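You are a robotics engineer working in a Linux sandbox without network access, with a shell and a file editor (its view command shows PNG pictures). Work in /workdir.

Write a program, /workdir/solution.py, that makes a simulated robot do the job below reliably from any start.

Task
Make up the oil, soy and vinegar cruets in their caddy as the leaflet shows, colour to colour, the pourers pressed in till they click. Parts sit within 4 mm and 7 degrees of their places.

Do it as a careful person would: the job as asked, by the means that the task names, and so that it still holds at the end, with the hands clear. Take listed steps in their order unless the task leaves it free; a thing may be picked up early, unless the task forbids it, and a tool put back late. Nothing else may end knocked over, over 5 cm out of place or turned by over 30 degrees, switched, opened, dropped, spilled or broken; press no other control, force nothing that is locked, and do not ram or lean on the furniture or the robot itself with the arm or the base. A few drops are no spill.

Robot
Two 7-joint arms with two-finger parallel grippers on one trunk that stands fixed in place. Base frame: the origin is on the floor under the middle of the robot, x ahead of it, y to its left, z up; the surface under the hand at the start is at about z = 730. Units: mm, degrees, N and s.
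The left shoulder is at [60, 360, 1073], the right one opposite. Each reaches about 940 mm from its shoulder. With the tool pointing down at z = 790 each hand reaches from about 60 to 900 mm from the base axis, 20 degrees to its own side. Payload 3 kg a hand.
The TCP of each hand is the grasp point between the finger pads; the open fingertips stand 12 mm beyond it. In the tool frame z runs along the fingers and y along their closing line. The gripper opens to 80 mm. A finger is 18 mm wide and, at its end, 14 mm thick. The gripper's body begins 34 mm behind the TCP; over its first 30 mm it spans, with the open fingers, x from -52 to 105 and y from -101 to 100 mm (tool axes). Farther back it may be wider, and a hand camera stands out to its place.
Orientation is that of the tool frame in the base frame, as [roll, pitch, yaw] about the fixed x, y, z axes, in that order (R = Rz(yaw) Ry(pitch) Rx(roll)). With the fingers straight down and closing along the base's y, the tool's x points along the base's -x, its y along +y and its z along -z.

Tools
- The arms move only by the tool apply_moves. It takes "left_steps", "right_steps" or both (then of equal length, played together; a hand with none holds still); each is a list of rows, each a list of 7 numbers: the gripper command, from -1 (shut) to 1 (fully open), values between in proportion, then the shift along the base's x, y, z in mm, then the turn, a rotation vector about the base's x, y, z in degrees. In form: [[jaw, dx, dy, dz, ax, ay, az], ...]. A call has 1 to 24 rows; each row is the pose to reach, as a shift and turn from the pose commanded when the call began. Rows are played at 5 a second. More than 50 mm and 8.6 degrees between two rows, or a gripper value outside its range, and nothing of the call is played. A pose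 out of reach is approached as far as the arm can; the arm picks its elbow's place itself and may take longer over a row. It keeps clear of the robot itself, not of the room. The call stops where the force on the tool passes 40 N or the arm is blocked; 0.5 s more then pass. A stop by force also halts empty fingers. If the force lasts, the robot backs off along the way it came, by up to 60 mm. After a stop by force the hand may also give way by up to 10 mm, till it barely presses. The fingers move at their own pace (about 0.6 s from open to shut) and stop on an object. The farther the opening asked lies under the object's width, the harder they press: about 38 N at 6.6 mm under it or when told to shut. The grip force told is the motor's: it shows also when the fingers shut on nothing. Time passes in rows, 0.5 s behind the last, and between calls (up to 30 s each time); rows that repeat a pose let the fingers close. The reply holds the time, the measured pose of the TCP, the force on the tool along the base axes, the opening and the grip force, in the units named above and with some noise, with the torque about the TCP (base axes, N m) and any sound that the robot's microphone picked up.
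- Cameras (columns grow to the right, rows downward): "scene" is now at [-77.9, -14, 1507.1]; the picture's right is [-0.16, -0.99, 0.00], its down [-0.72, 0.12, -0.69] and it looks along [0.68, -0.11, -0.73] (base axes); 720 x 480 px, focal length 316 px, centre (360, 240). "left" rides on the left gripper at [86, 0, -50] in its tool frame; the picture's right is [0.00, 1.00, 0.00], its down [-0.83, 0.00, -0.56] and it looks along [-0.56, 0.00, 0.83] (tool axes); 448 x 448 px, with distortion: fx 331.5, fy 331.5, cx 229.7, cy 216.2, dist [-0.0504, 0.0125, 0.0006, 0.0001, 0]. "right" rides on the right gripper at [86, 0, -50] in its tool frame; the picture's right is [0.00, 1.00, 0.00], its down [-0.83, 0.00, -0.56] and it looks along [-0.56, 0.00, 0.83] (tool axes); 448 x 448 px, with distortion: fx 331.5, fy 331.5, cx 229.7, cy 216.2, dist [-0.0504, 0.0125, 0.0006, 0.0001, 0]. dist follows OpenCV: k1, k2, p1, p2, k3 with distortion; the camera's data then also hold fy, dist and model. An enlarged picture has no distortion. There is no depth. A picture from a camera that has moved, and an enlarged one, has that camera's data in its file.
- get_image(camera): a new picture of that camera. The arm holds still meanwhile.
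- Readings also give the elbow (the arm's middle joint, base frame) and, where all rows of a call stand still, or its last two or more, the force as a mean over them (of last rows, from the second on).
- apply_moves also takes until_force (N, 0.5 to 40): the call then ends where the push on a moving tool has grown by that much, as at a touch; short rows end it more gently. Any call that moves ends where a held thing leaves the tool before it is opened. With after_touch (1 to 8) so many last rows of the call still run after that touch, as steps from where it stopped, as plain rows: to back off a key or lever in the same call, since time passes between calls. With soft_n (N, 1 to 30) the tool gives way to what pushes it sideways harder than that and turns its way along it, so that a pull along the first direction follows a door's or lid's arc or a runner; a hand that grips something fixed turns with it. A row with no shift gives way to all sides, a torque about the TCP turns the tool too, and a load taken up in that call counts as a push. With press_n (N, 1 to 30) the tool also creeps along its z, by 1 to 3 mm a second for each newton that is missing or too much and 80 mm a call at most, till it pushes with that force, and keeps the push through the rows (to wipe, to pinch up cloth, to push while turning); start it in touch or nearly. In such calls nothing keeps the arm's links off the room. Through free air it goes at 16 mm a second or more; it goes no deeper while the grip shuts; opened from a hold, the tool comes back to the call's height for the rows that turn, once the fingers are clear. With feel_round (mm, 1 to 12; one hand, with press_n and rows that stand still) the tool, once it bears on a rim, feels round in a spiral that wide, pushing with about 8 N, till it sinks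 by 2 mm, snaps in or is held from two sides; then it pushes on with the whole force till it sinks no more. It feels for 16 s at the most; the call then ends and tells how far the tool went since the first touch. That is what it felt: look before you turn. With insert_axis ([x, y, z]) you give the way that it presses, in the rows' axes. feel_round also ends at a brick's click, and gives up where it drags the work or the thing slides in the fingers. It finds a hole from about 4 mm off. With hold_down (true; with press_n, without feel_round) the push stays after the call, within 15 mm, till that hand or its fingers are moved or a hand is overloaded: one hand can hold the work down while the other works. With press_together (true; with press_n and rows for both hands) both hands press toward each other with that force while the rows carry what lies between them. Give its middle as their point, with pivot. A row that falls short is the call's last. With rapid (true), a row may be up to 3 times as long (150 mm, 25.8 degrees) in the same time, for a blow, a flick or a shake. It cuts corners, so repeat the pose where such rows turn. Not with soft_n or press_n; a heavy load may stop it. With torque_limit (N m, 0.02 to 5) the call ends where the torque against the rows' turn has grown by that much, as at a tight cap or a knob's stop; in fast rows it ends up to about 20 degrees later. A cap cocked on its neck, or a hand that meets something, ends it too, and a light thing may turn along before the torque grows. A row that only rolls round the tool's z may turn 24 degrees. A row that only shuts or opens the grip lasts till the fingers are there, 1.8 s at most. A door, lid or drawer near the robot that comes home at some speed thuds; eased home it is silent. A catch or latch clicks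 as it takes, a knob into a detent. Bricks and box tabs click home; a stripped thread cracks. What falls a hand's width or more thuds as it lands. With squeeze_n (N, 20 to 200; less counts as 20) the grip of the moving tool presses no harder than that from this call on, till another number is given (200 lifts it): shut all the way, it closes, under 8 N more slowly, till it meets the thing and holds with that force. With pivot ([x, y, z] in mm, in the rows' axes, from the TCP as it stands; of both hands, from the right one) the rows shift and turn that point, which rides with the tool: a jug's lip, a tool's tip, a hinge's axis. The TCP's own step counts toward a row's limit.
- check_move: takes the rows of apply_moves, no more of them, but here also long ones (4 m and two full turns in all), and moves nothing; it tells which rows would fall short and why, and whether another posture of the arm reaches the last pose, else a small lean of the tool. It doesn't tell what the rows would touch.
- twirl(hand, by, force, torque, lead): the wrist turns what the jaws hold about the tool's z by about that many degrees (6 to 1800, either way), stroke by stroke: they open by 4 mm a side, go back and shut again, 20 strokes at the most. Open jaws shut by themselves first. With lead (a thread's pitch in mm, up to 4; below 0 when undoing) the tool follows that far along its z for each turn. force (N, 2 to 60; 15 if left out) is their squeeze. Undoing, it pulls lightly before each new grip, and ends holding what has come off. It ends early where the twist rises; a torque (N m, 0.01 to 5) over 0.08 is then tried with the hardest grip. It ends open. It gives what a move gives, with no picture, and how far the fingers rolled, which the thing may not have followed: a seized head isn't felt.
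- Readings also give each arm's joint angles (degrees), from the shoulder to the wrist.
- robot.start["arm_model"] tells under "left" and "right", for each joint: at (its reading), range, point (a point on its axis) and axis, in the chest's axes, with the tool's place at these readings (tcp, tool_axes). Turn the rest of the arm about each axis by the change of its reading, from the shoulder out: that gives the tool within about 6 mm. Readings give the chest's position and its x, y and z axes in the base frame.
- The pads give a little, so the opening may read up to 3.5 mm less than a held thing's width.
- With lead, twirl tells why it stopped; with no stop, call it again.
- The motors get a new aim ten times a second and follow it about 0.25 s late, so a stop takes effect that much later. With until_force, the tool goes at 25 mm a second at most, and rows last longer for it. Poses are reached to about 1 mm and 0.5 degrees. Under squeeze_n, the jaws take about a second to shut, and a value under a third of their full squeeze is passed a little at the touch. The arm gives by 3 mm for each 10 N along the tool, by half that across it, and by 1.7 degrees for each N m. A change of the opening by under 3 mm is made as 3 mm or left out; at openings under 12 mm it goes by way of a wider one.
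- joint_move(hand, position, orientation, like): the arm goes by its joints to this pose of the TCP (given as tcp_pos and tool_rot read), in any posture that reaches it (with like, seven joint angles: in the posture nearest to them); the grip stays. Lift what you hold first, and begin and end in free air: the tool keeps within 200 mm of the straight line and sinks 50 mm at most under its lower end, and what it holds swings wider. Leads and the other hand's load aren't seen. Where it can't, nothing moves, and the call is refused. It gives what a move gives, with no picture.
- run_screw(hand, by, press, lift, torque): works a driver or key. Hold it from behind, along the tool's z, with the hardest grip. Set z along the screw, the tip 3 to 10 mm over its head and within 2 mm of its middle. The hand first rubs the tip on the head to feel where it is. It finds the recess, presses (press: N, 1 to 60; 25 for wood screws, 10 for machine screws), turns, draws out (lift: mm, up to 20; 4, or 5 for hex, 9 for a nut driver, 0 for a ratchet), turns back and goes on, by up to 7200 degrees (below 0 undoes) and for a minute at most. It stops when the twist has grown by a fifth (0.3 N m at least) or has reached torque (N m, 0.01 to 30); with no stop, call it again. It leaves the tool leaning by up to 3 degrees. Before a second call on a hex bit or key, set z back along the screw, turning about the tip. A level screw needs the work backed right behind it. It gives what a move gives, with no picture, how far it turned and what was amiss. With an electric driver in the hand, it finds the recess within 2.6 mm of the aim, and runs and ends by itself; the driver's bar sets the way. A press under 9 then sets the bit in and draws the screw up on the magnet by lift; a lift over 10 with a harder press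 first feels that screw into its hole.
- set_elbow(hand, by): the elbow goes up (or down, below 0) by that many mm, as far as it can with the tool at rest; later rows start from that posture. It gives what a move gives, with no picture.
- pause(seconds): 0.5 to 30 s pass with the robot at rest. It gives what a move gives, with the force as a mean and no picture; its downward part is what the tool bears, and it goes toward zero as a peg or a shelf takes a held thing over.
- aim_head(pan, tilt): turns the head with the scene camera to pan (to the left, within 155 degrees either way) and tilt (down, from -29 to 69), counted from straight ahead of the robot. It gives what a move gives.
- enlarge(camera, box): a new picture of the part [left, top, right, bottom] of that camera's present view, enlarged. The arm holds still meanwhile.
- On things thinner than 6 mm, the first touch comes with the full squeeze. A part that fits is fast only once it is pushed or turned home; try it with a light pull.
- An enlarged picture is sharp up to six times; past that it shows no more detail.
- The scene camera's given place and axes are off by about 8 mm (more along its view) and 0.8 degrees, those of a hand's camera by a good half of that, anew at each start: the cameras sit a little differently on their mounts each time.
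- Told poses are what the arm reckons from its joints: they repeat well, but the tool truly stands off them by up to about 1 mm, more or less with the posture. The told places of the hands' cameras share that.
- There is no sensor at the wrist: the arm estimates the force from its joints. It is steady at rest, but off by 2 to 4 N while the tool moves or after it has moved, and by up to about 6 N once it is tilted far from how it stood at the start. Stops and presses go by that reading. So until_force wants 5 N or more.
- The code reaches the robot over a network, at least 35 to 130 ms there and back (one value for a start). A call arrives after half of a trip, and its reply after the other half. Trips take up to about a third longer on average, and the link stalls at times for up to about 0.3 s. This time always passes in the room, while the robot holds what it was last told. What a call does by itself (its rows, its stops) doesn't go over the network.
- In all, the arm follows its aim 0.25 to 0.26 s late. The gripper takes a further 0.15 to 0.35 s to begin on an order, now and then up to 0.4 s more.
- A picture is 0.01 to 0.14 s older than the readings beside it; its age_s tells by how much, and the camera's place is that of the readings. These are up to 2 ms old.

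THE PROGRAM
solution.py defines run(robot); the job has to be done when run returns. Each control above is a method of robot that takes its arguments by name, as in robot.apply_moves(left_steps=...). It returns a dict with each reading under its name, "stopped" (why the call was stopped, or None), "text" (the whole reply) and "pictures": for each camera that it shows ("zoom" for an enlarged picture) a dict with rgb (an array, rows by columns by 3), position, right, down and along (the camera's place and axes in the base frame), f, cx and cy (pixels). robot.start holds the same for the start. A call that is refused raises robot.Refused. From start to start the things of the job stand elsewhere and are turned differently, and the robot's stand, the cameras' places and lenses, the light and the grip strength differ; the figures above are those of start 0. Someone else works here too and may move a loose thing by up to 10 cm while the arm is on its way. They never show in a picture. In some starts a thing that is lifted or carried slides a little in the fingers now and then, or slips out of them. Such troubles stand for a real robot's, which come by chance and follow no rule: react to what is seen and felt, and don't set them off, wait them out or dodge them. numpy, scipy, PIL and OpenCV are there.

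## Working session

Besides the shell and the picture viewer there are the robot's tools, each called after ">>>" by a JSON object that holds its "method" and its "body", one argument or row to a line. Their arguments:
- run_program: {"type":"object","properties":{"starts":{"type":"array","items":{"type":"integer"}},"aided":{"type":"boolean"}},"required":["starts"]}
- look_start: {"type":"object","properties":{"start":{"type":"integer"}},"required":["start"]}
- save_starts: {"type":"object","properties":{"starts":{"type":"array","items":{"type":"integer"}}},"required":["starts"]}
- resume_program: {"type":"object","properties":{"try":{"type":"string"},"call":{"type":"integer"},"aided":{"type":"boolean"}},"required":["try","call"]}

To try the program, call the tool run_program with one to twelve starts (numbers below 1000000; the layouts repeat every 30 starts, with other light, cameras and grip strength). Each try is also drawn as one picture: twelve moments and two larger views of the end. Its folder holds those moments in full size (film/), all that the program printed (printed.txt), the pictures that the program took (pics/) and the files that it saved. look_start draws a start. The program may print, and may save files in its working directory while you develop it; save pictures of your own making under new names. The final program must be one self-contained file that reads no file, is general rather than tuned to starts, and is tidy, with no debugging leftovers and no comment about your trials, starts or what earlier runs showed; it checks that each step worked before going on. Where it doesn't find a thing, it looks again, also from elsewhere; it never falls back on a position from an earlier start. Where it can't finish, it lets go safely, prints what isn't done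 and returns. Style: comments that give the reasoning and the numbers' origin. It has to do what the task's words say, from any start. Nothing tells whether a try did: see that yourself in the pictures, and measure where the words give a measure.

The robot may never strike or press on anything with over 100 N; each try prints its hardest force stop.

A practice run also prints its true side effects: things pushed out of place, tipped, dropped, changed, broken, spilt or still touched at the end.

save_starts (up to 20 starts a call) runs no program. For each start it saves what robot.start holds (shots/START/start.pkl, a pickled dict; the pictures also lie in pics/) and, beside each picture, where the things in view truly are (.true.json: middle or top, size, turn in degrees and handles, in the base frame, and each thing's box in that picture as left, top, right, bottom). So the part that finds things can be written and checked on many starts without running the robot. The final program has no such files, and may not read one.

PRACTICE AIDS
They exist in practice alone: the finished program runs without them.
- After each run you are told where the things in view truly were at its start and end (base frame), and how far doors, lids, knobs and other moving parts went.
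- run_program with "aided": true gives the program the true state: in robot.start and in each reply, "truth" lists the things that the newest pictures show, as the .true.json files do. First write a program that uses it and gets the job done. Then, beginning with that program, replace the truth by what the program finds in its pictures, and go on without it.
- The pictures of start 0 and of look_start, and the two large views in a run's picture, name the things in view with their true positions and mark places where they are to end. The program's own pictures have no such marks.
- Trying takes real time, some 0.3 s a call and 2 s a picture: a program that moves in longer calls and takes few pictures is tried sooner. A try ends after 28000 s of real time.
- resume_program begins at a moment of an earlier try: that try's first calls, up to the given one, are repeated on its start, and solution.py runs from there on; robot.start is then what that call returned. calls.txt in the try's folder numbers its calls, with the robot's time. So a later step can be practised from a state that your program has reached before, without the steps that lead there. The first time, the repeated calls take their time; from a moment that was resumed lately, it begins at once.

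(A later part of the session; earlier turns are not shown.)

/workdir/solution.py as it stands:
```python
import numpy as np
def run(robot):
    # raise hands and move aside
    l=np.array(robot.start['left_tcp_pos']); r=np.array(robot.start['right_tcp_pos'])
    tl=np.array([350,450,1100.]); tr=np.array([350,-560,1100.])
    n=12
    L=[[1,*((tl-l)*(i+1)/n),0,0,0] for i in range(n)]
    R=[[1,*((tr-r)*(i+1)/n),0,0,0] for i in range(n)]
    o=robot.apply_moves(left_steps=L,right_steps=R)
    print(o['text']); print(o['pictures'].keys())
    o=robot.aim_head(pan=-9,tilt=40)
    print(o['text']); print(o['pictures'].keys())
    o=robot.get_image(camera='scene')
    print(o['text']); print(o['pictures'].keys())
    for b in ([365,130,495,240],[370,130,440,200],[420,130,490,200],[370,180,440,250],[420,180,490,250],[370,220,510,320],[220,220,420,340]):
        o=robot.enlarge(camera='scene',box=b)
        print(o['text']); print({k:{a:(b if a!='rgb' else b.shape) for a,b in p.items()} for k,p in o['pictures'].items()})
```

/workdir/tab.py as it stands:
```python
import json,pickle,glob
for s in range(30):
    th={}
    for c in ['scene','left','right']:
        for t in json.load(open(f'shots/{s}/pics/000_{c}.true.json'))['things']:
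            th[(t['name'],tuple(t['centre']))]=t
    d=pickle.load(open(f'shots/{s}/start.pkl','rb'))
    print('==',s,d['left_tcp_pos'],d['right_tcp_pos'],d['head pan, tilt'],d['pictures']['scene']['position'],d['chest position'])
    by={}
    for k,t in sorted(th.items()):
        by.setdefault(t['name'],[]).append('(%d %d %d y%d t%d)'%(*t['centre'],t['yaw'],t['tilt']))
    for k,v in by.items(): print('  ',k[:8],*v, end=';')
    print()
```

```bash
cd /workdir; ls runs/004_start0 runs/004_start0/pics; cat runs/004_start0/calls.txt; head -40 runs/004_start0/printed.txt
```

```text
runs/004_start0:
calls.txt
film
film.png
pics
printed.txt
solution.py

runs/004_start0/pics:
000_left.json
000_left.png
000_right.json
000_right.png
000_scene.json
000_scene.png
003_scene.json
003_scene.png
004_zoom.json
004_zoom.png
005_zoom.json
005_zoom.png
006_zoom.json
006_zoom.png
007_zoom.json
007_zoom.png
008_zoom.json
008_zoom.png
009_zoom.json
009_zoom.png
010_zoom.json
010_zoom.png
1 3.0 s apply_moves
2 4.1 s aim_head
3 4.1 s get_image
4 4.2 s enlarge
5 4.3 s enlarge
6 4.3 s enlarge
7 4.4 s enlarge
8 4.5 s enlarge
9 4.5 s enlarge
10 4.6 s enlarge
t: 3.0
left_tcp_pos: [349.9, 450.2, 1099.9]
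left_tool_rot: [-179.9, -0.1, 179.9]
left_wrist_force: [1.6, 0.7, -0.6]
left_wrist_torque: [0.02, 0.07, -0.03]
left_width: 80.0
left_grip_force: 0.2
left_joint angles: [-1.2, -48.4, -13.7, 155.0, -10.5, 73.0, -7.3]
left_elbow: [-123.1, 376.1, 1343.1]
right_tcp_pos: [349.2, -560.5, 1099.8]
right_tool_rot: [179.9, 0.1, -179.9]
right_wrist_force: [1.1, 0.8, -1.7]
right_wrist_torque: [-0.01, 0.16, -0.18]
right_width: 80.0
right_grip_force: 0.1
right_joint angles: [-11.9, -39.2, -20.0, 148.6, -13.2, 69.3, -23.0]
right_elbow: [-82.0, -359.0, 1367.1]
left joints allow a turn about the tool's z of: [250.0, -190.0]
right joints allow a turn about the tool's z of: [210.0, -230.0]
chest position: [0.2, 0.1, 1073.0]
chest axes: [[1.0, 0.0, -0.0002], [0.0, 1.0, 0.0], [0.0002, 0.0, 1.0]]
head pan, tilt: [-9.2, 46.6]
dict_keys([])
t: 4.1
left_tcp_pos: [350.0, 449.8, 1100.1]
left_tool_rot: [-180.0, -0.1, 179.9]
left_wrist_force: [1.2, 0.4, -0.5]
left_wrist_torque: [-0.05, 0.12, -0.03]
left_width: 80.0
left_grip_force: 0.2
left_joint angles: [-1.1, -48.3, -13.5, 154.9, -10.6, 73.0, -7.2]
left_elbow: [-123.1, 376.1, 1343.1]
right_tcp_pos: [349.5, -560.1, 1099.9]
right_tool_rot: [-180.0, 0.0, -179.9]
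right_wrist_force: [0.3, 0.9, -0.9]
right_wrist_torque: [-0.04, 0.06, -0.19]
right_width: 80.0
right_grip_force: 0.1
right_joint angles: [-11.9, -39.1, -19.8, 148.6, -13.2, 69.3, -22.8]
right_elbow: [-82.0, -359.0, 1367.1]
```

View /workdir/runs/004_start0/film.png

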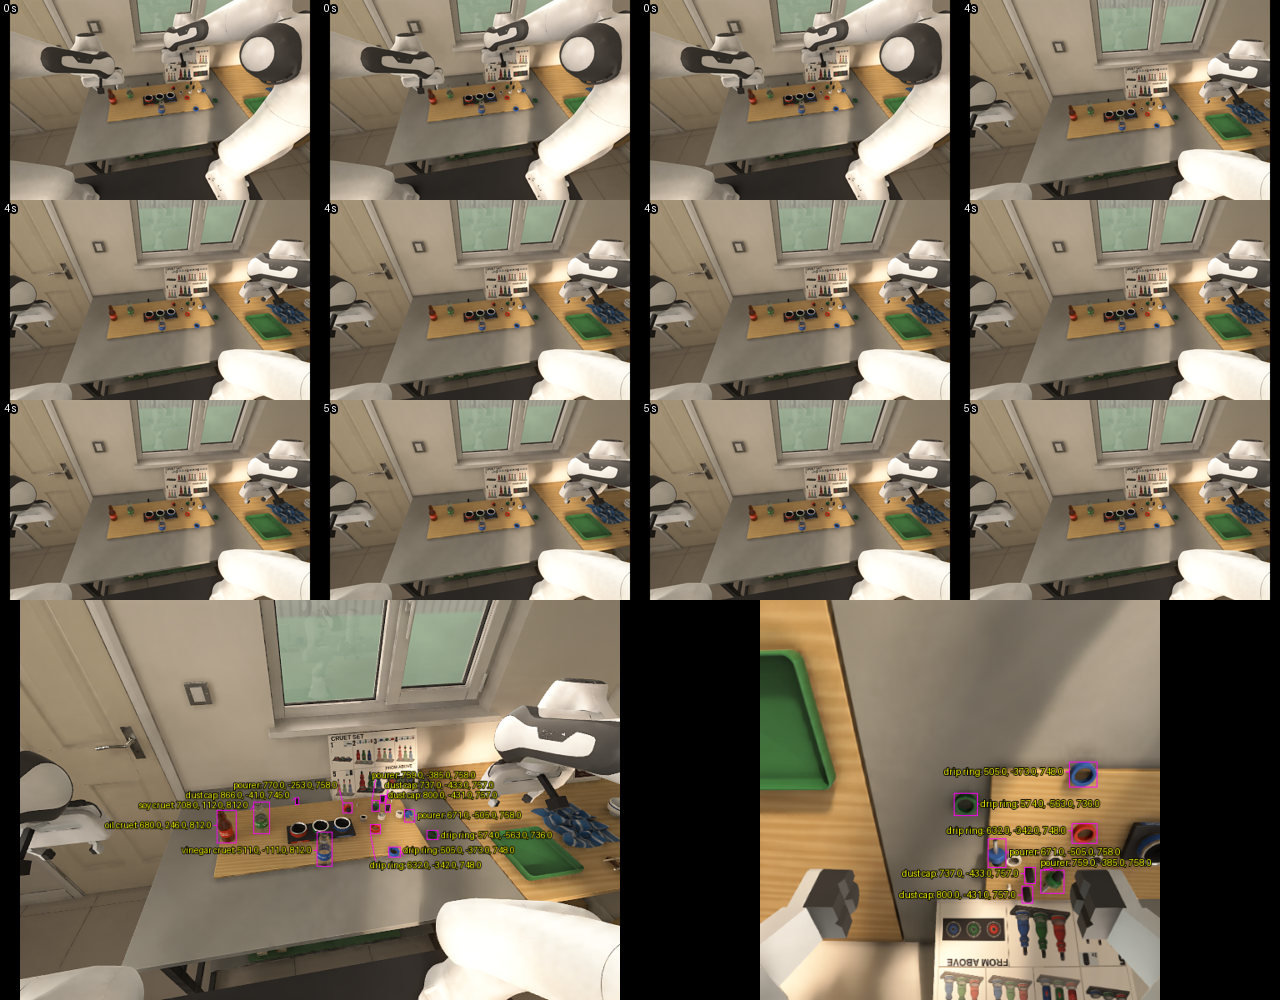

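View /workdir/runs/004_start0/pics/004_zoom.png

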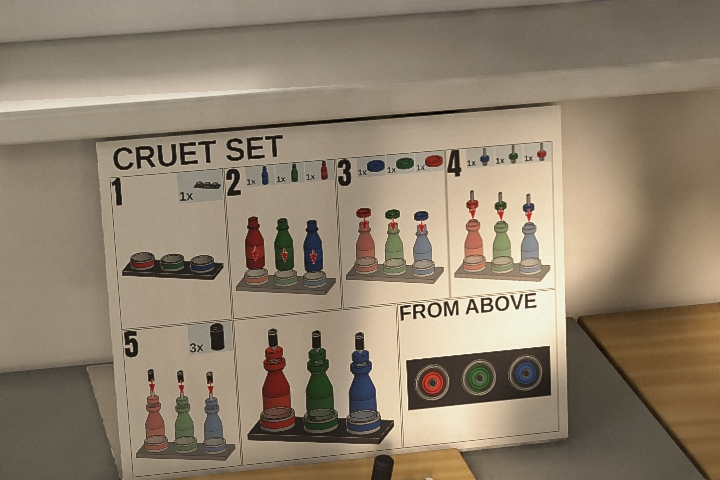

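View /workdir/runs/004_start0/pics/009_zoom.png

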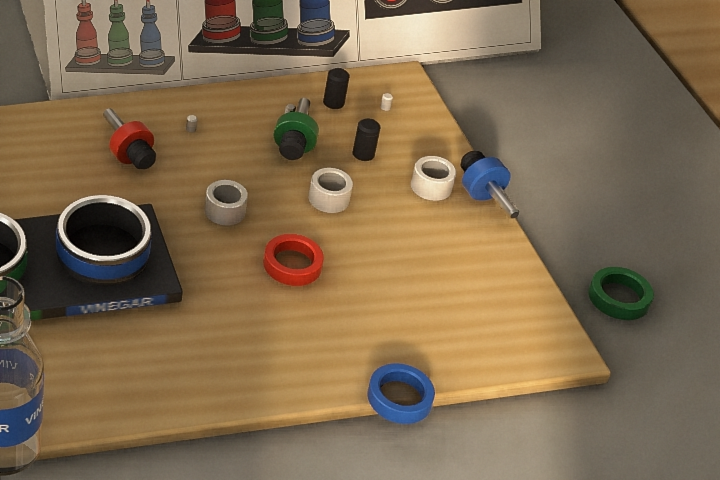

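View /workdir/runs/004_start0/pics/010_zoom.png

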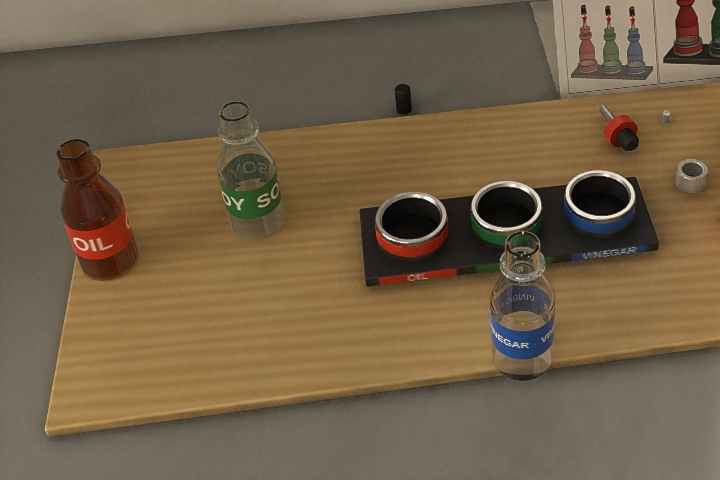

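```bash
mkdir -p /workdir/dev; cd /workdir
cat > dev/explib.py <<'E'
import numpy as np, pickle, cv2
from scipy.spatial.transform import Rotation as Rot
DOWN=np.array([[-1.,0,0],[0,1,0],[0,0,-1]])
def rz(a): return Rot.from_euler('z',a,degrees=True).as_matrix()
def ry(a): return Rot.from_euler('y',a,degrees=True).as_matrix()
def rx(a): return Rot.from_euler('x',a,degrees=True).as_matrix()
CAMP=np.array([86.,0,-50]); CAMA=np.array([-0.56,0,0.83]); CAMA/=np.linalg.norm(CAMA)
class X:
    def __init__(s,robot):
        s.r=robot; s.o=dict(robot.start); s.jaw={'left':1,'right':1}; s.log=[]; s.n=0
    def upd(s,o):
        s.n+=1
        s.o.update({k:v for k,v in o.items() if k!='pictures'}); return o
    def pose(s,h): return np.array(s.o[h+'_tcp_pos'],float), Rot.from_euler('xyz',s.o[h+'_tool_rot'],degrees=True).as_matrix()
    def move(s,h,p=None,R=None,jaw=None,step=40,astep=7,hold=1,**kw):
        if jaw is not None: s.jaw[h]=jaw
        while True:
            p0,R0=s.pose(h)
            d=(np.array(p,float) if p is not None else p0)-p0
            w=Rot.from_matrix((R if R is not None else R0)@R0.T).as_rotvec(degrees=True)
            n=max(1,int(np.ceil(max(np.linalg.norm(d)/step,np.linalg.norm(w)/astep))))
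            m=min(n,24-hold)
            rows=[[s.jaw[h],*(d*(i+1)/n),*(w*(i+1)/n)] for i in range(m)]
            if m==n: rows+=[rows[-1]]*hold
            o=s.upd(s.r.apply_moves(**{h+'_steps':[[float(x) for x in r] for r in rows]},**kw))
            if o['stopped']: print('STOP',h,o['stopped']); return o
            if m==n: break
        p1,R1=s.pose(h)
        if p is not None and np.linalg.norm(p1-p)>3 and not kw: print('short',h,p,p1,o['text'][-300:])
        return o
    def grip(s,h,w,**kw):
        s.jaw[h]=w/40-1
        return s.upd(s.r.apply_moves(**{h+'_steps':[[s.jaw[h],0,0,0,0,0,0]]*3},**kw))
    def pic(s,c,tag=''):
        o=s.r.get_image(camera=c); s.n+=1; p=o['pictures'][c]; s.keep(c,p,tag); return p
    def keep(s,c,p,tag):
        s.log.append(dict(tag=tag,cam=c,n=s.n,pic={k:v for k,v in p.items() if k!='rgb'},o={k:v for k,v in s.o.items() if k not in('pictures','arm_model','text')}))
        pickle.dump(s.log,open('log.pkl','wb'))
    def zoom(s,c,P,rad,tag=''):
        if c=='scene': cam=s.scene
        else:
            p,R=s.pose(c); c0=s.r.start['pictures'][c]
            p0=np.array(s.r.start[c+'_tcp_pos']); R0=Rot.from_euler('xyz',s.r.start[c+'_tool_rot'],degrees=True).as_matrix()
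            T=R@R0.T
            cam=dict(c0,position=p+T@(c0['position']-p0),right=T@c0['right'],down=T@c0['down'],along=T@c0['along'])
        d=np.array(P)-cam['position']; z=d@cam['along']
        u=cam['cx']+cam['f']*(d@cam['right'])/z; v=cam['cy']+cam['f']*(d@cam['down'])/z; r=cam['f']*rad/z
        H,W=cam['rgb'].shape[:2]
        box=[int(max(0,u-r)),int(max(0,v-r)),int(min(W,u+r)),int(min(H,v+r))]
        o=s.r.enlarge(camera=c,box=box); s.n+=1; p=o['pictures']['zoom']; s.keep(c,p,tag); return p
    def aim(s,h,P,R,dist):
        s.move(h,np.array(P)-R@(CAMP+CAMA*dist),R)
E
cat > dev/e1.py <<'E'
def run(robot):
    x=X(robot)
    x.move('right',[450,-450,1050],DOWN)
    # left: cruets, from a shallow angle
    soy=np.array([708,112,742.]); oil=np.array([680,246,742.])
    R=ry(-40)@DOWN
    x.move('left',[450,180,950],R)
    x.move('left',[520,180,900],R)
    x.pic('left','bottles')
    x.zoom('left',soy+[0,0,70],85,'soy'); x.zoom('left',soy+[0,0,122],28,'soyneck')
    x.zoom('left',oil+[0,0,70],85,'oil'); x.zoom('left',oil+[0,0,122],28,'oilneck')
    x.move('left',[600,180,1000],R)
    R=ry(34)@DOWN
    x.aim('left',soy+[0,0,140],R,220)
    x.zoom('left',soy+[0,0,140],35,'soytop')
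    x.aim('left',oil+[0,0,140],R,220)
    x.zoom('left',oil+[0,0,140],35,'oiltop')
    x.move('left',[450,300,1050],DOWN)
    x.move('right',[600,-300,1050],DOWN)
    for tag,P,rad in (('well',[653,-205,782],50),('ring',[632,-342,754],30),('pourer',[770,-253,758],42),('cap',[737,-433,765],25),('sleeve',[690,-380,760],30)):
        x.aim('right',P,R,230)
        x.zoom('right',P,rad,tag+'top')
    x.move('right',[600,-300,950],DOWN)
    R=ry(-15)@DOWN
    for tag,P,rad in (('ring',[632,-342,748],30),('pourer',[770,-253,758],42),('cap',[737,-433,757],25),('sleeve',[690,-380,755],30),('bp',[671,-505,758],42)):
        x.aim('right',P,R,230)
        x.zoom('right',P,rad,tag+'obl')
    x.pic('right','last')
E
cat dev/explib.py dev/e1.py > solution.py
cat > dev/mont.py <<'E'
import sys,cv2,numpy as np,glob
def mont(files,out,cols=4,w=400,labels=None):
    ims=[]
    for i,f in enumerate(files):
        im=cv2.imread(f) if isinstance(f,str) else f
        im=cv2.resize(im,(w,int(w*im.shape[0]/im.shape[1])),interpolation=cv2.INTER_AREA)
        lab=labels[i] if labels else (f.split('/')[-1] if isinstance(f,str) else str(i))
        cv2.putText(im,lab,(3,14),0,0.45,(0,255,255),1)
        ims.append(im)
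    h=max(i.shape[0] for i in ims)
    ims=[np.pad(i,((0,h-i.shape[0]),(0,0),(0,0))) for i in ims]
    while len(ims)%cols: ims.append(ims[0]*0)
    cv2.imwrite(out,np.vstack([np.hstack(ims[i:i+cols]) for i in range(0,len(ims),cols)]))
if __name__=='__main__':
    mont(sys.argv[4:],sys.argv[1],int(sys.argv[2]),int(sys.argv[3]))
E
```

```text
(no output)
```

>>> {"method": "run_program", "body": {
  "starts": [0]
}}

```text
start 0: the program ran to its end; ended at 37 s after 37 calls; force stops 0; side effects: none; picture: runs/005_start0/film.png
truly, at the start (base frame, mm): oil cruet middle [680.0, 246.0, 812.0], turned 144.0 degrees; drip ring middle [632.0, -342.0, 748.0], turned -77.0 degrees; dust cap middle [866.0, -41.0, 745.0], turned 12.0 degrees; soy cruet middle [708.0, 112.0, 812.0], turned -147.0 degrees; drip ring middle [574.0, -563.0, 736.0], turned -165.0 degrees; dust cap middle [800.0, -431.0, 757.0], turned 66.0 degrees; vinegar cruet middle [511.0, -111.0, 812.0], turned 104.0 degrees; drip ring middle [505.0, -373.0, 748.0], turned 159.0 degrees; dust cap middle [737.0, -433.0, 757.0], turned -75.0 degrees; pourer middle [770.0, -253.0, 758.0], turned -165.0 degrees; pourer middle [759.0, -385.0, 758.0], turned 152.0 degrees; pourer middle [671.0, -505.0, 758.0], turned 6.0 degrees; bottle caddy middle [653.0, -120.0, 762.0], turned -90.0 degrees; long bamboo board middle [673.0, -120.0, 745.0], turned -90.0 degrees
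truly, at the end (base frame, mm): oil cruet middle [680.0, 246.0, 812.0], turned 144.0 degrees; drip ring middle [632.0, -342.0, 748.0], turned -77.0 degrees; dust cap middle [866.0, -41.0, 745.0], turned 12.0 degrees; soy cruet middle [708.0, 112.0, 812.0], turned -147.0 degrees; drip ring middle [574.0, -563.0, 736.0], turned -165.0 degrees; dust cap middle [800.0, -431.0, 757.0], turned 66.0 degrees; vinegar cruet middle [511.0, -111.0, 812.0], turned 104.0 degrees; drip ring middle [505.0, -373.0, 748.0], turned 159.0 degrees; dust cap middle [737.0, -433.0, 757.0], turned -75.0 degrees; pourer middle [770.0, -253.0, 758.0], turned -165.0 degrees; pourer middle [759.0, -385.0, 758.0], turned 152.0 degrees; pourer middle [671.0, -505.0, 758.0], turned 6.0 degrees; cruet leaflet middle [943.0, -420.0, 863.0], turned -90.0 degrees; bottle caddy middle [653.0, -120.0, 762.0], turned -90.0 degrees; long bamboo board middle [673.0, -120.0, 745.0], turned -90.0 degrees; green tray middle [423.0, -885.0, 745.0], turned -90.0 degrees
short left [ 751.30881724  112.         1012.45752979] [ 726.1  123.4 1010.6] ngles: [-3.3, -24.7, -9.3, 147.1, -4.6, 57.5, -9.4]
right_elbow: [1.1, -370.0, 1394.0]
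left joints allow a turn about the tool's z of: [220.0, -110.0]
chest position: [-0.0, 0.1, 1073.0]
chest axes: [[1.0, 0.0001, 0.0001], [-0.0001, 1.0, 0.0001], [-0.0001, -0.0001, 1.0]]
head pan, tilt: [-9.2, 46.6]
short left [ 723.30881724  246.         1012.45752979] [ 722.4  174.3 1010.6] joint angles: [-3.3, -24.8, -9.3, 147.1, -4.6, 57.5, -9.4]
right_elbow: [1.1, -370.0, 1394.0]
left joints allow a turn about the tool's z of: [220.0, -110.0]
chest position: [-0.1, 0.0, 1073.0]
chest axes: [[1.0, -0.0001, 0.0001], [0.0001, 1.0, 0.0], [-0.0001, 0.0, 1.0]]
head pan, tilt: [-9.2, 46.6]
short right [ 813.30750957 -253.          898.45752971] [ 732.3 -304.6  895.9] h, approached as far as the arm can: row 3 (row 3: the arm is stretched; short by 31.0 mm and 0.0 degrees)
right joints allow a turn about the tool's z of: [120.0, -220.0]
chest position: [-0.0, 0.1, 1073.0]
chest axes: [[1.0, 0.0, 0.0], [0.0, 1.0, 0.0], [0.0, 0.0, 1.0]]
head pan, tilt: [-9.2, 46.6]
short right [ 780.30750957 -433.          905.45752971] [ 732.4 -309.2  896.2] oached as far as the arm can: row 1 (row 1: the arm is stretched; short by 31.0 mm and 0.0 degrees)
right joints allow a turn about the tool's z of: [120.0, -220.0]
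chest position: [-0.1, 0.1, 1073.0]
chest axes: [[1.0, 0.0, 0.0001], [0.0, 1.0, 0.0], [-0.0001, 0.0, 1.0]]
head pan, tilt: [-9.2, 46.6]
```

```bash
cd /workdir; ls runs/005_start0 runs/005_start0/pics | head -60; python3 dev/mont.py /tmp/m.png 4 448 $(ls runs/005_start0/pics/*.png | grep -v 000_)
```

```text
runs/005_start0:
calls.txt
film
film.png
log.pkl
pics
printed.txt
solution.py

runs/005_start0/pics:
000_left.json
000_left.png
000_right.json
000_right.png
000_scene.json
000_scene.png
005_left.json
005_left.png
006_zoom.json
006_zoom.png
007_zoom.json
007_zoom.png
008_zoom.json
008_zoom.png
009_zoom.json
009_zoom.png
013_zoom.json
013_zoom.png
015_zoom.json
015_zoom.png
020_zoom.json
020_zoom.png
022_zoom.json
022_zoom.png
025_zoom.json
025_zoom.png
027_zoom.json
027_zoom.png
029_zoom.json
029_zoom.png
033_zoom.json
033_zoom.png
035_zoom.json
035_zoom.png
037_zoom.json
037_zoom.png
040_zoom.json
040_zoom.png
042_zoom.json
042_zoom.png
043_right.json
043_right.png
```

View /tmp/m.png

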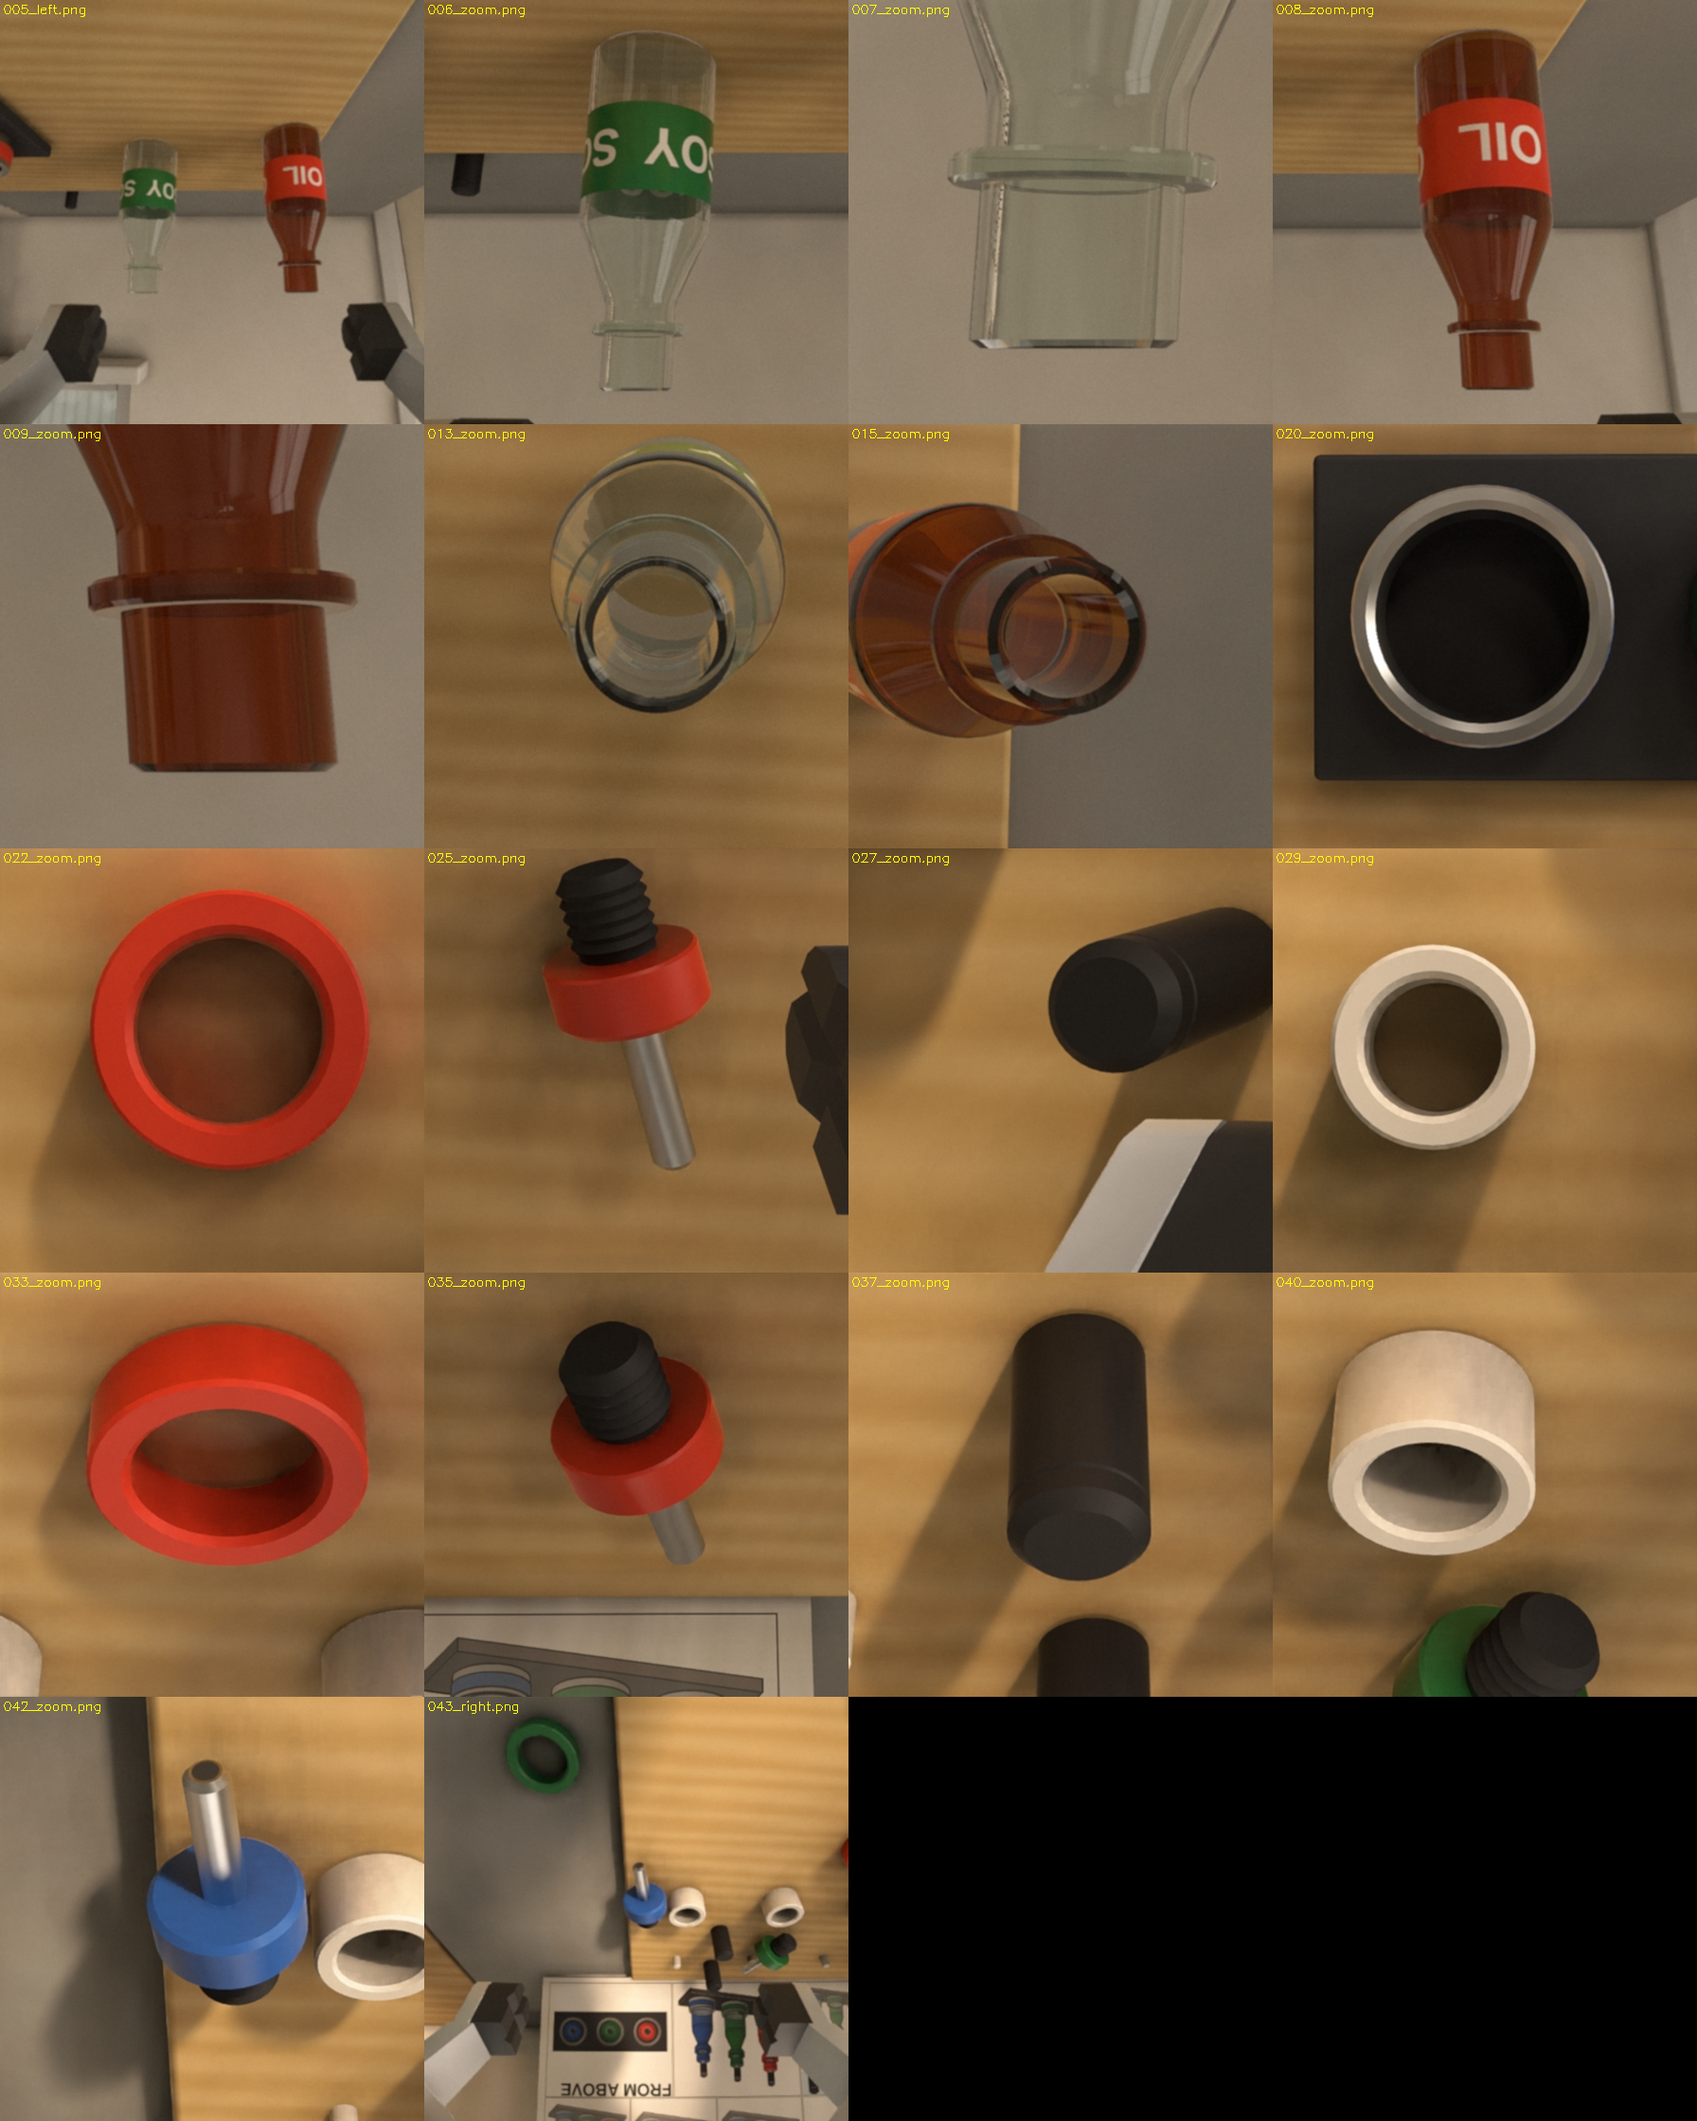

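```bash
cd /workdir; cat > dev/e2.py <<'E'
def run(robot):
    x=X(robot)
    P=np.array([500,-150,1000.])
    x.move('right',P,DOWN)
    print(x.o['right_joint angles'])
    # left camera looks along -y at the right hand
    R=rz(-90)@ry(-56)@DOWN
    x.move('left',[500,300,1100],rz(-90)@DOWN)
    x.aim('left',P+[0,0,70],R,400)
    print(x.o['left_joint angles'],x.o['left_elbow'],x.pose('left')[0])
    x.pic('left','a'); x.zoom('left',P+[-30,0,55],100,'side')
    x.move('right',P,rz(90)@DOWN); x.zoom('left',P+[0,0,55],115,'front')
    x.grip('right',20)
    x.zoom('left',P+[0,0,15],50,'fing')
    print(x.o['right_joint angles'])
    x.move('right',P,rz(0)@DOWN);
    x.zoom('left',P+[0,0,15],40,'fingside')
    x.move('right',P,rz(-90)@DOWN); x.zoom('left',P+[0,0,55],115,'back')
    x.move('right',P,rz(0)@DOWN)
    x.zoom('left',P+[-60,0,150],200,'wrist')
    x.move('left',[450,400,1100],rz(-90)@DOWN)
    o=robot.check_move(right_steps=[[1,300,0,0,0,0,0],[1,400,200,-200,0,0,0],[1,100,100,-100,0,-80,0]]); print({k:v for k,v in o.items()})
    o=robot.check_move(right_steps=[[1,100,0,0,0,0,0],[1,100,100,-100,60,0,0]]); print({k:v for k,v in o.items()})
    for R in (rz(90)@ry(-60)@DOWN, rz(90)@ry(-80)@DOWN@rz(180), ry(-60)@DOWN@rz(180), DOWN):
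        try:
            o=x.upd(robot.joint_move(hand='right',position=[550,-200,1050],orientation=[float(a) for a in Rot.from_matrix(R).as_euler('xyz',degrees=True)]))
            print(o['t'],o['right_tcp_pos'],o['right_tool_rot'],o['right_joint angles'],o['right_elbow'],o['stopped'],o['text'][-200:])
            x.move('right',[550,-200,1000],R); print(x.o['right_joint angles'])
            x.move('right',[550,-200,1050],R); print(x.o['right_joint angles'])
        except robot.Refused as e: print('refused',e)
E
cat dev/explib.py dev/e2.py > solution.py
```

```text
(no output)
```

>>> {"method": "run_program", "body": {
  "starts": [0]
}}

```text
start 0: the program ran to its end; ended at 49 s after 30 calls; force stops 0; side effects: none; picture: runs/006_start0/film.png
truly, at the start (base frame, mm): oil cruet middle [680.0, 246.0, 812.0], turned 144.0 degrees; drip ring middle [632.0, -342.0, 748.0], turned -77.0 degrees; dust cap middle [866.0, -41.0, 745.0], turned 12.0 degrees; soy cruet middle [708.0, 112.0, 812.0], turned -147.0 degrees; drip ring middle [574.0, -563.0, 736.0], turned -165.0 degrees; dust cap middle [800.0, -431.0, 757.0], turned 66.0 degrees; vinegar cruet middle [511.0, -111.0, 812.0], turned 104.0 degrees; drip ring middle [505.0, -373.0, 748.0], turned 159.0 degrees; dust cap middle [737.0, -433.0, 757.0], turned -75.0 degrees; pourer middle [770.0, -253.0, 758.0], turned -165.0 degrees; pourer middle [759.0, -385.0, 758.0], turned 152.0 degrees; pourer middle [671.0, -505.0, 758.0], turned 6.0 degrees; bottle caddy middle [653.0, -120.0, 762.0], turned -90.0 degrees; long bamboo board middle [673.0, -120.0, 745.0], turned -90.0 degrees
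truly, at the end (base frame, mm): oil cruet middle [680.0, 246.0, 812.0], turned 144.0 degrees; drip ring middle [632.0, -342.0, 748.0], turned -77.0 degrees; dust cap middle [866.0, -41.0, 745.0], turned 12.0 degrees; soy cruet middle [708.0, 112.0, 812.0], turned -147.0 degrees; drip ring middle [574.0, -563.0, 736.0], turned -165.0 degrees; dust cap middle [800.0, -431.0, 757.0], turned 66.0 degrees; vinegar cruet middle [511.0, -111.0, 812.0], turned 104.0 degrees; drip ring middle [505.0, -373.0, 748.0], turned 159.0 degrees; dust cap middle [737.0, -433.0, 757.0], turned -75.0 degrees; pourer middle [770.0, -253.0, 758.0], turned -165.0 degrees; pourer middle [759.0, -385.0, 758.0], turned 152.0 degrees; pourer middle [671.0, -505.0, 758.0], turned 6.0 degrees; bottle caddy middle [653.0, -120.0, 762.0], turned -90.0 degrees; long bamboo board middle [673.0, -120.0, 745.0], turned -90.0 degrees
[14.4, -5.2, 11.0, 135.8, 1.3, 49.2, 24.4]
[35.5, -17.2, -25.3, 138.8, 57.6, 60.2, -111.6] [62.8, 401.1, 1396.9] [ 500.8  160.2 1113.7]
[18.1, -4.9, 7.4, 135.5, 0.9, 49.5, -65.0]
{'stopped': None, 'text': 'right hand would fall short: row 2, 3 (row 2: the arm is stretched; short by 236.0 mm and 0.0 degrees; another posture of the arm reaches the last pose)', 'right hand would fall short': 'row 2, 3 (row 2: the arm is stretched; short by 236.0 mm and 0.0 degrees; another posture of the arm reaches the last pose)', 'pictures': {}}
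{'stopped': None, 'text': 'every row is in reach', 'every row is in reach': '', 'pictures': {}}
29.0 [549.9, -200.1, 1049.8] [-179.8, 59.9, -89.8] [95.6, -70.0, -86.1, 137.7, -16.7, 39.3, -71.1] [171.0, -644.9, 1186.1] None , -16.7, 39.3, -71.1]
right_elbow: [171.0, -644.9, 1186.1]
chest position: [0.1, 0.0, 1073.0]
chest axes: [[1.0, 0.0001, 0.0], [-0.0001, 1.0, 0.0001], [0.0, -0.0001, 1.0]]
head pan, tilt: [-9.2, 46.6]
[97.4, -71.1, -92.5, 138.7, -18.8, 35.6, -74.7]
[95.7, -69.8, -86.1, 137.6, -16.3, 39.2, -71.4]
35.0 [549.6, -200.1, 1049.7] [-178.2, -80.0, 88.3] [-8.3, 5.7, 4.0, 132.2, 79.8, 85.2, 42.5] [173.1, -370.9, 1378.8] None .0, 132.2, 79.8, 85.2, 42.5]
right_elbow: [173.1, -370.9, 1378.8]
chest position: [0.1, 0.1, 1073.0]
chest axes: [[1.0, 0.0, -0.0001], [0.0, 1.0, 0.0], [0.0001, 0.0, 1.0]]
head pan, tilt: [-9.2, 46.6]
[-8.0, 11.7, 4.1, 131.9, 80.3, 83.6, 36.3]
[-8.2, 5.5, 4.0, 132.3, 79.8, 85.1, 42.4]
40.3 [550.0, -200.5, 1050.4] [180.0, -60.0, 0.1] [-56.1, -48.6, 85.7, 140.5, 134.6, 9.0, 98.7] [-1.9, -121.0, 1286.0] None .7, 140.5, 134.6, 9.0, 98.7]
right_elbow: [-1.9, -121.0, 1286.0]
chest position: [-0.0, 0.1, 1073.0]
chest axes: [[1.0, 0.0, 0.0], [0.0, 1.0, 0.0001], [0.0, -0.0001, 1.0]]
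head pan, tilt: [-9.2, 46.6]
[-60.9, -57.2, 93.0, 141.4, 144.0, 15.1, 98.1]
[-56.4, -48.7, 86.2, 140.2, 134.5, 8.4, 99.3]
46.5 [550.3, -200.3, 1049.9] [-179.9, -0.2, 180.0] [5.6, -4.1, 12.2, 126.5, 1.0, 57.7, 17.3] [116.0, -336.9, 1394.1] None 4.1, 12.2, 126.5, 1.0, 57.7, 17.3]
right_elbow: [116.0, -336.9, 1394.1]
chest position: [-0.0, 0.1, 1073.0]
chest axes: [[1.0, 0.0, 0.0], [0.0, 1.0, 0.0], [0.0, 0.0, 1.0]]
head pan, tilt: [-9.2, 46.6]
[5.7, -0.7, 12.4, 130.6, 0.5, 49.8, 17.8]
[5.7, -4.3, 12.2, 126.7, 0.8, 57.3, 17.6]
```

```bash
cd /workdir; ls runs/006_start0/pics/*.png; python3 dev/mont.py /tmp/m.png 3 448 $(ls runs/006_start0/pics/*zoom.png)
```

```text
runs/006_start0/pics/000_left.png
runs/006_start0/pics/000_right.png
runs/006_start0/pics/000_scene.png
runs/006_start0/pics/005_left.png
runs/006_start0/pics/006_zoom.png
runs/006_start0/pics/008_zoom.png
runs/006_start0/pics/011_zoom.png
runs/006_start0/pics/013_zoom.png
runs/006_start0/pics/016_zoom.png
runs/006_start0/pics/018_zoom.png
```

View /tmp/m.png

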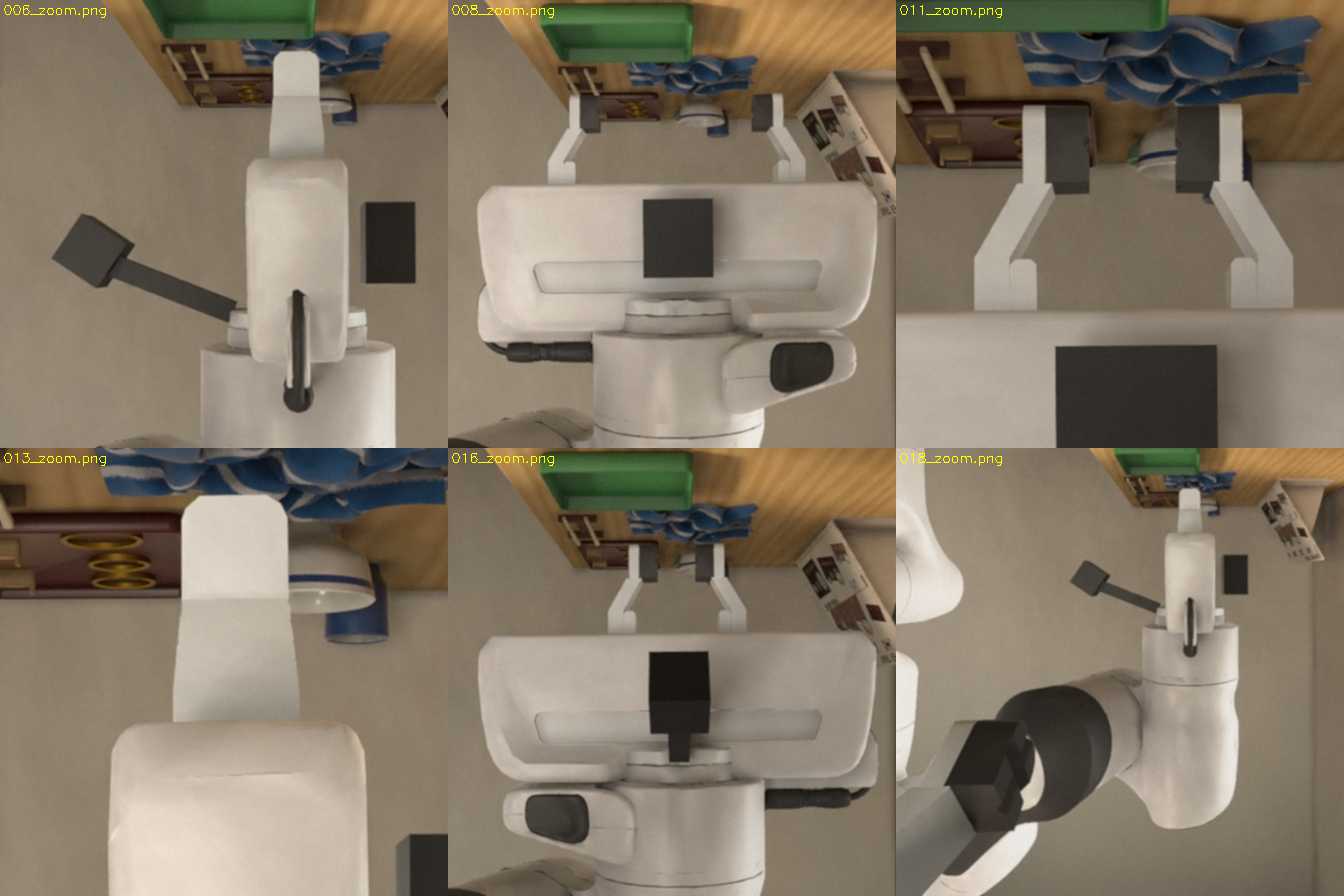

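```bash
cd /workdir; cat > dev/rect.py <<'E'
import numpy as np,cv2,json
def load(f):
    c=json.load(open(f.replace('.png','.json')))
    c={k:(np.array(v,float) if isinstance(v,list) else v) for k,v in c.items()}
    c['bgr']=cv2.imread(f); return c
def proj(c,P):
    d=P-c['position']; z=d@c['along']; x=d@c['right']/z; y=d@c['down']/z
    if 'dist' in c:
        k1,k2,p1,p2,k3=c['dist']; r=x*x+y*y; s=1+k1*r+k2*r*r+k3*r**3
        x,y=x*s+2*p1*x*y+p2*(r+2*x*x), y*s+p1*(r+2*y*y)+2*p2*x*y
    return np.stack([c['cx']+c['f']*x,c['cy']+c.get('fy',c['f'])*y],-1)
def rect(c,O,U,V,ur,vr,s,grid=10,gain=1):
    u=np.arange(ur[0],ur[1],1/s); v=np.arange(vr[1],vr[0],-1/s)
    P=np.array(O,float)+u[None,:,None]*np.array(U,float)+v[:,None,None]*np.array(V,float)
    m=proj(c,P).astype(np.float32)-0.5
    im=cv2.remap(c['bgr'],m[...,0],m[...,1],cv2.INTER_CUBIC)
    im=(255*(im/255.)**(1/gain)).astype(np.uint8)
    g=im.copy()
    for a in range(int(np.ceil(ur[0]/grid))*grid,int(ur[1]),grid):
        x=int(round((a-ur[0])*s)); cv2.line(g,(x,0),(x,im.shape[0]),(255,255,0),1)
    for a in range(int(np.ceil(vr[0]/grid))*grid,int(vr[1]),grid):
        y=int(round((vr[1]-a)*s)); cv2.line(g,(0,y),(im.shape[1],y),(255,255,0),1)
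    im=cv2.addWeighted(im,0.7,g,0.3,0)
    k=1 if grid*s>=28 else 2
    for a in range(int(np.ceil(ur[0]/grid/k))*grid*k,int(ur[1]),grid*k): cv2.putText(im,str(a),(int((a-ur[0])*s)-6,10),0,0.33,(0,255,255),1)
    for a in range(int(np.ceil(vr[0]/grid/k))*grid*k,int(vr[1]),grid*k): cv2.putText(im,str(a),(0,int((vr[1]-a)*s)+3),0,0.33,(0,255,255),1)
    return im
def hcat(ims):
    h=max(i.shape[0] for i in ims); return np.hstack([np.pad(i,((0,h-i.shape[0]),(0,0),(0,0))) for i in ims])
def vcat(ims):
    h=max(i.shape[1] for i in ims); return np.vstack([np.pad(i,((0,0),(0,h-i.shape[1]),(0,0))) for i in ims])
E
cat > /tmp/a.py <<'E'
import sys; sys.path.insert(0,'dev')
from rect import *
d='runs/006_start0/pics/'; P=[500,-150,1000]
a=rect(load(d+'018_zoom.png'),P,[-1,0,0],[0,0,1],(-80,200),(-20,300),2,10)
b=rect(load(d+'008_zoom.png'),P,[-1,0,0],[0,0,1],(-115,115),(-20,160),2,10)
c=rect(load(d+'011_zoom.png'),P,[-1,0,0],[0,0,1],(-45,45),(-18,42),5,5)
e=rect(load(d+'006_zoom.png'),P,[-1,0,0],[0,0,1],(-60,125),(-20,140),3,10)
cv2.imwrite('/tmp/m.png',hcat([a,vcat([b,c]),e]))
E
python3 /tmp/a.py
```

```text
(no output)
```

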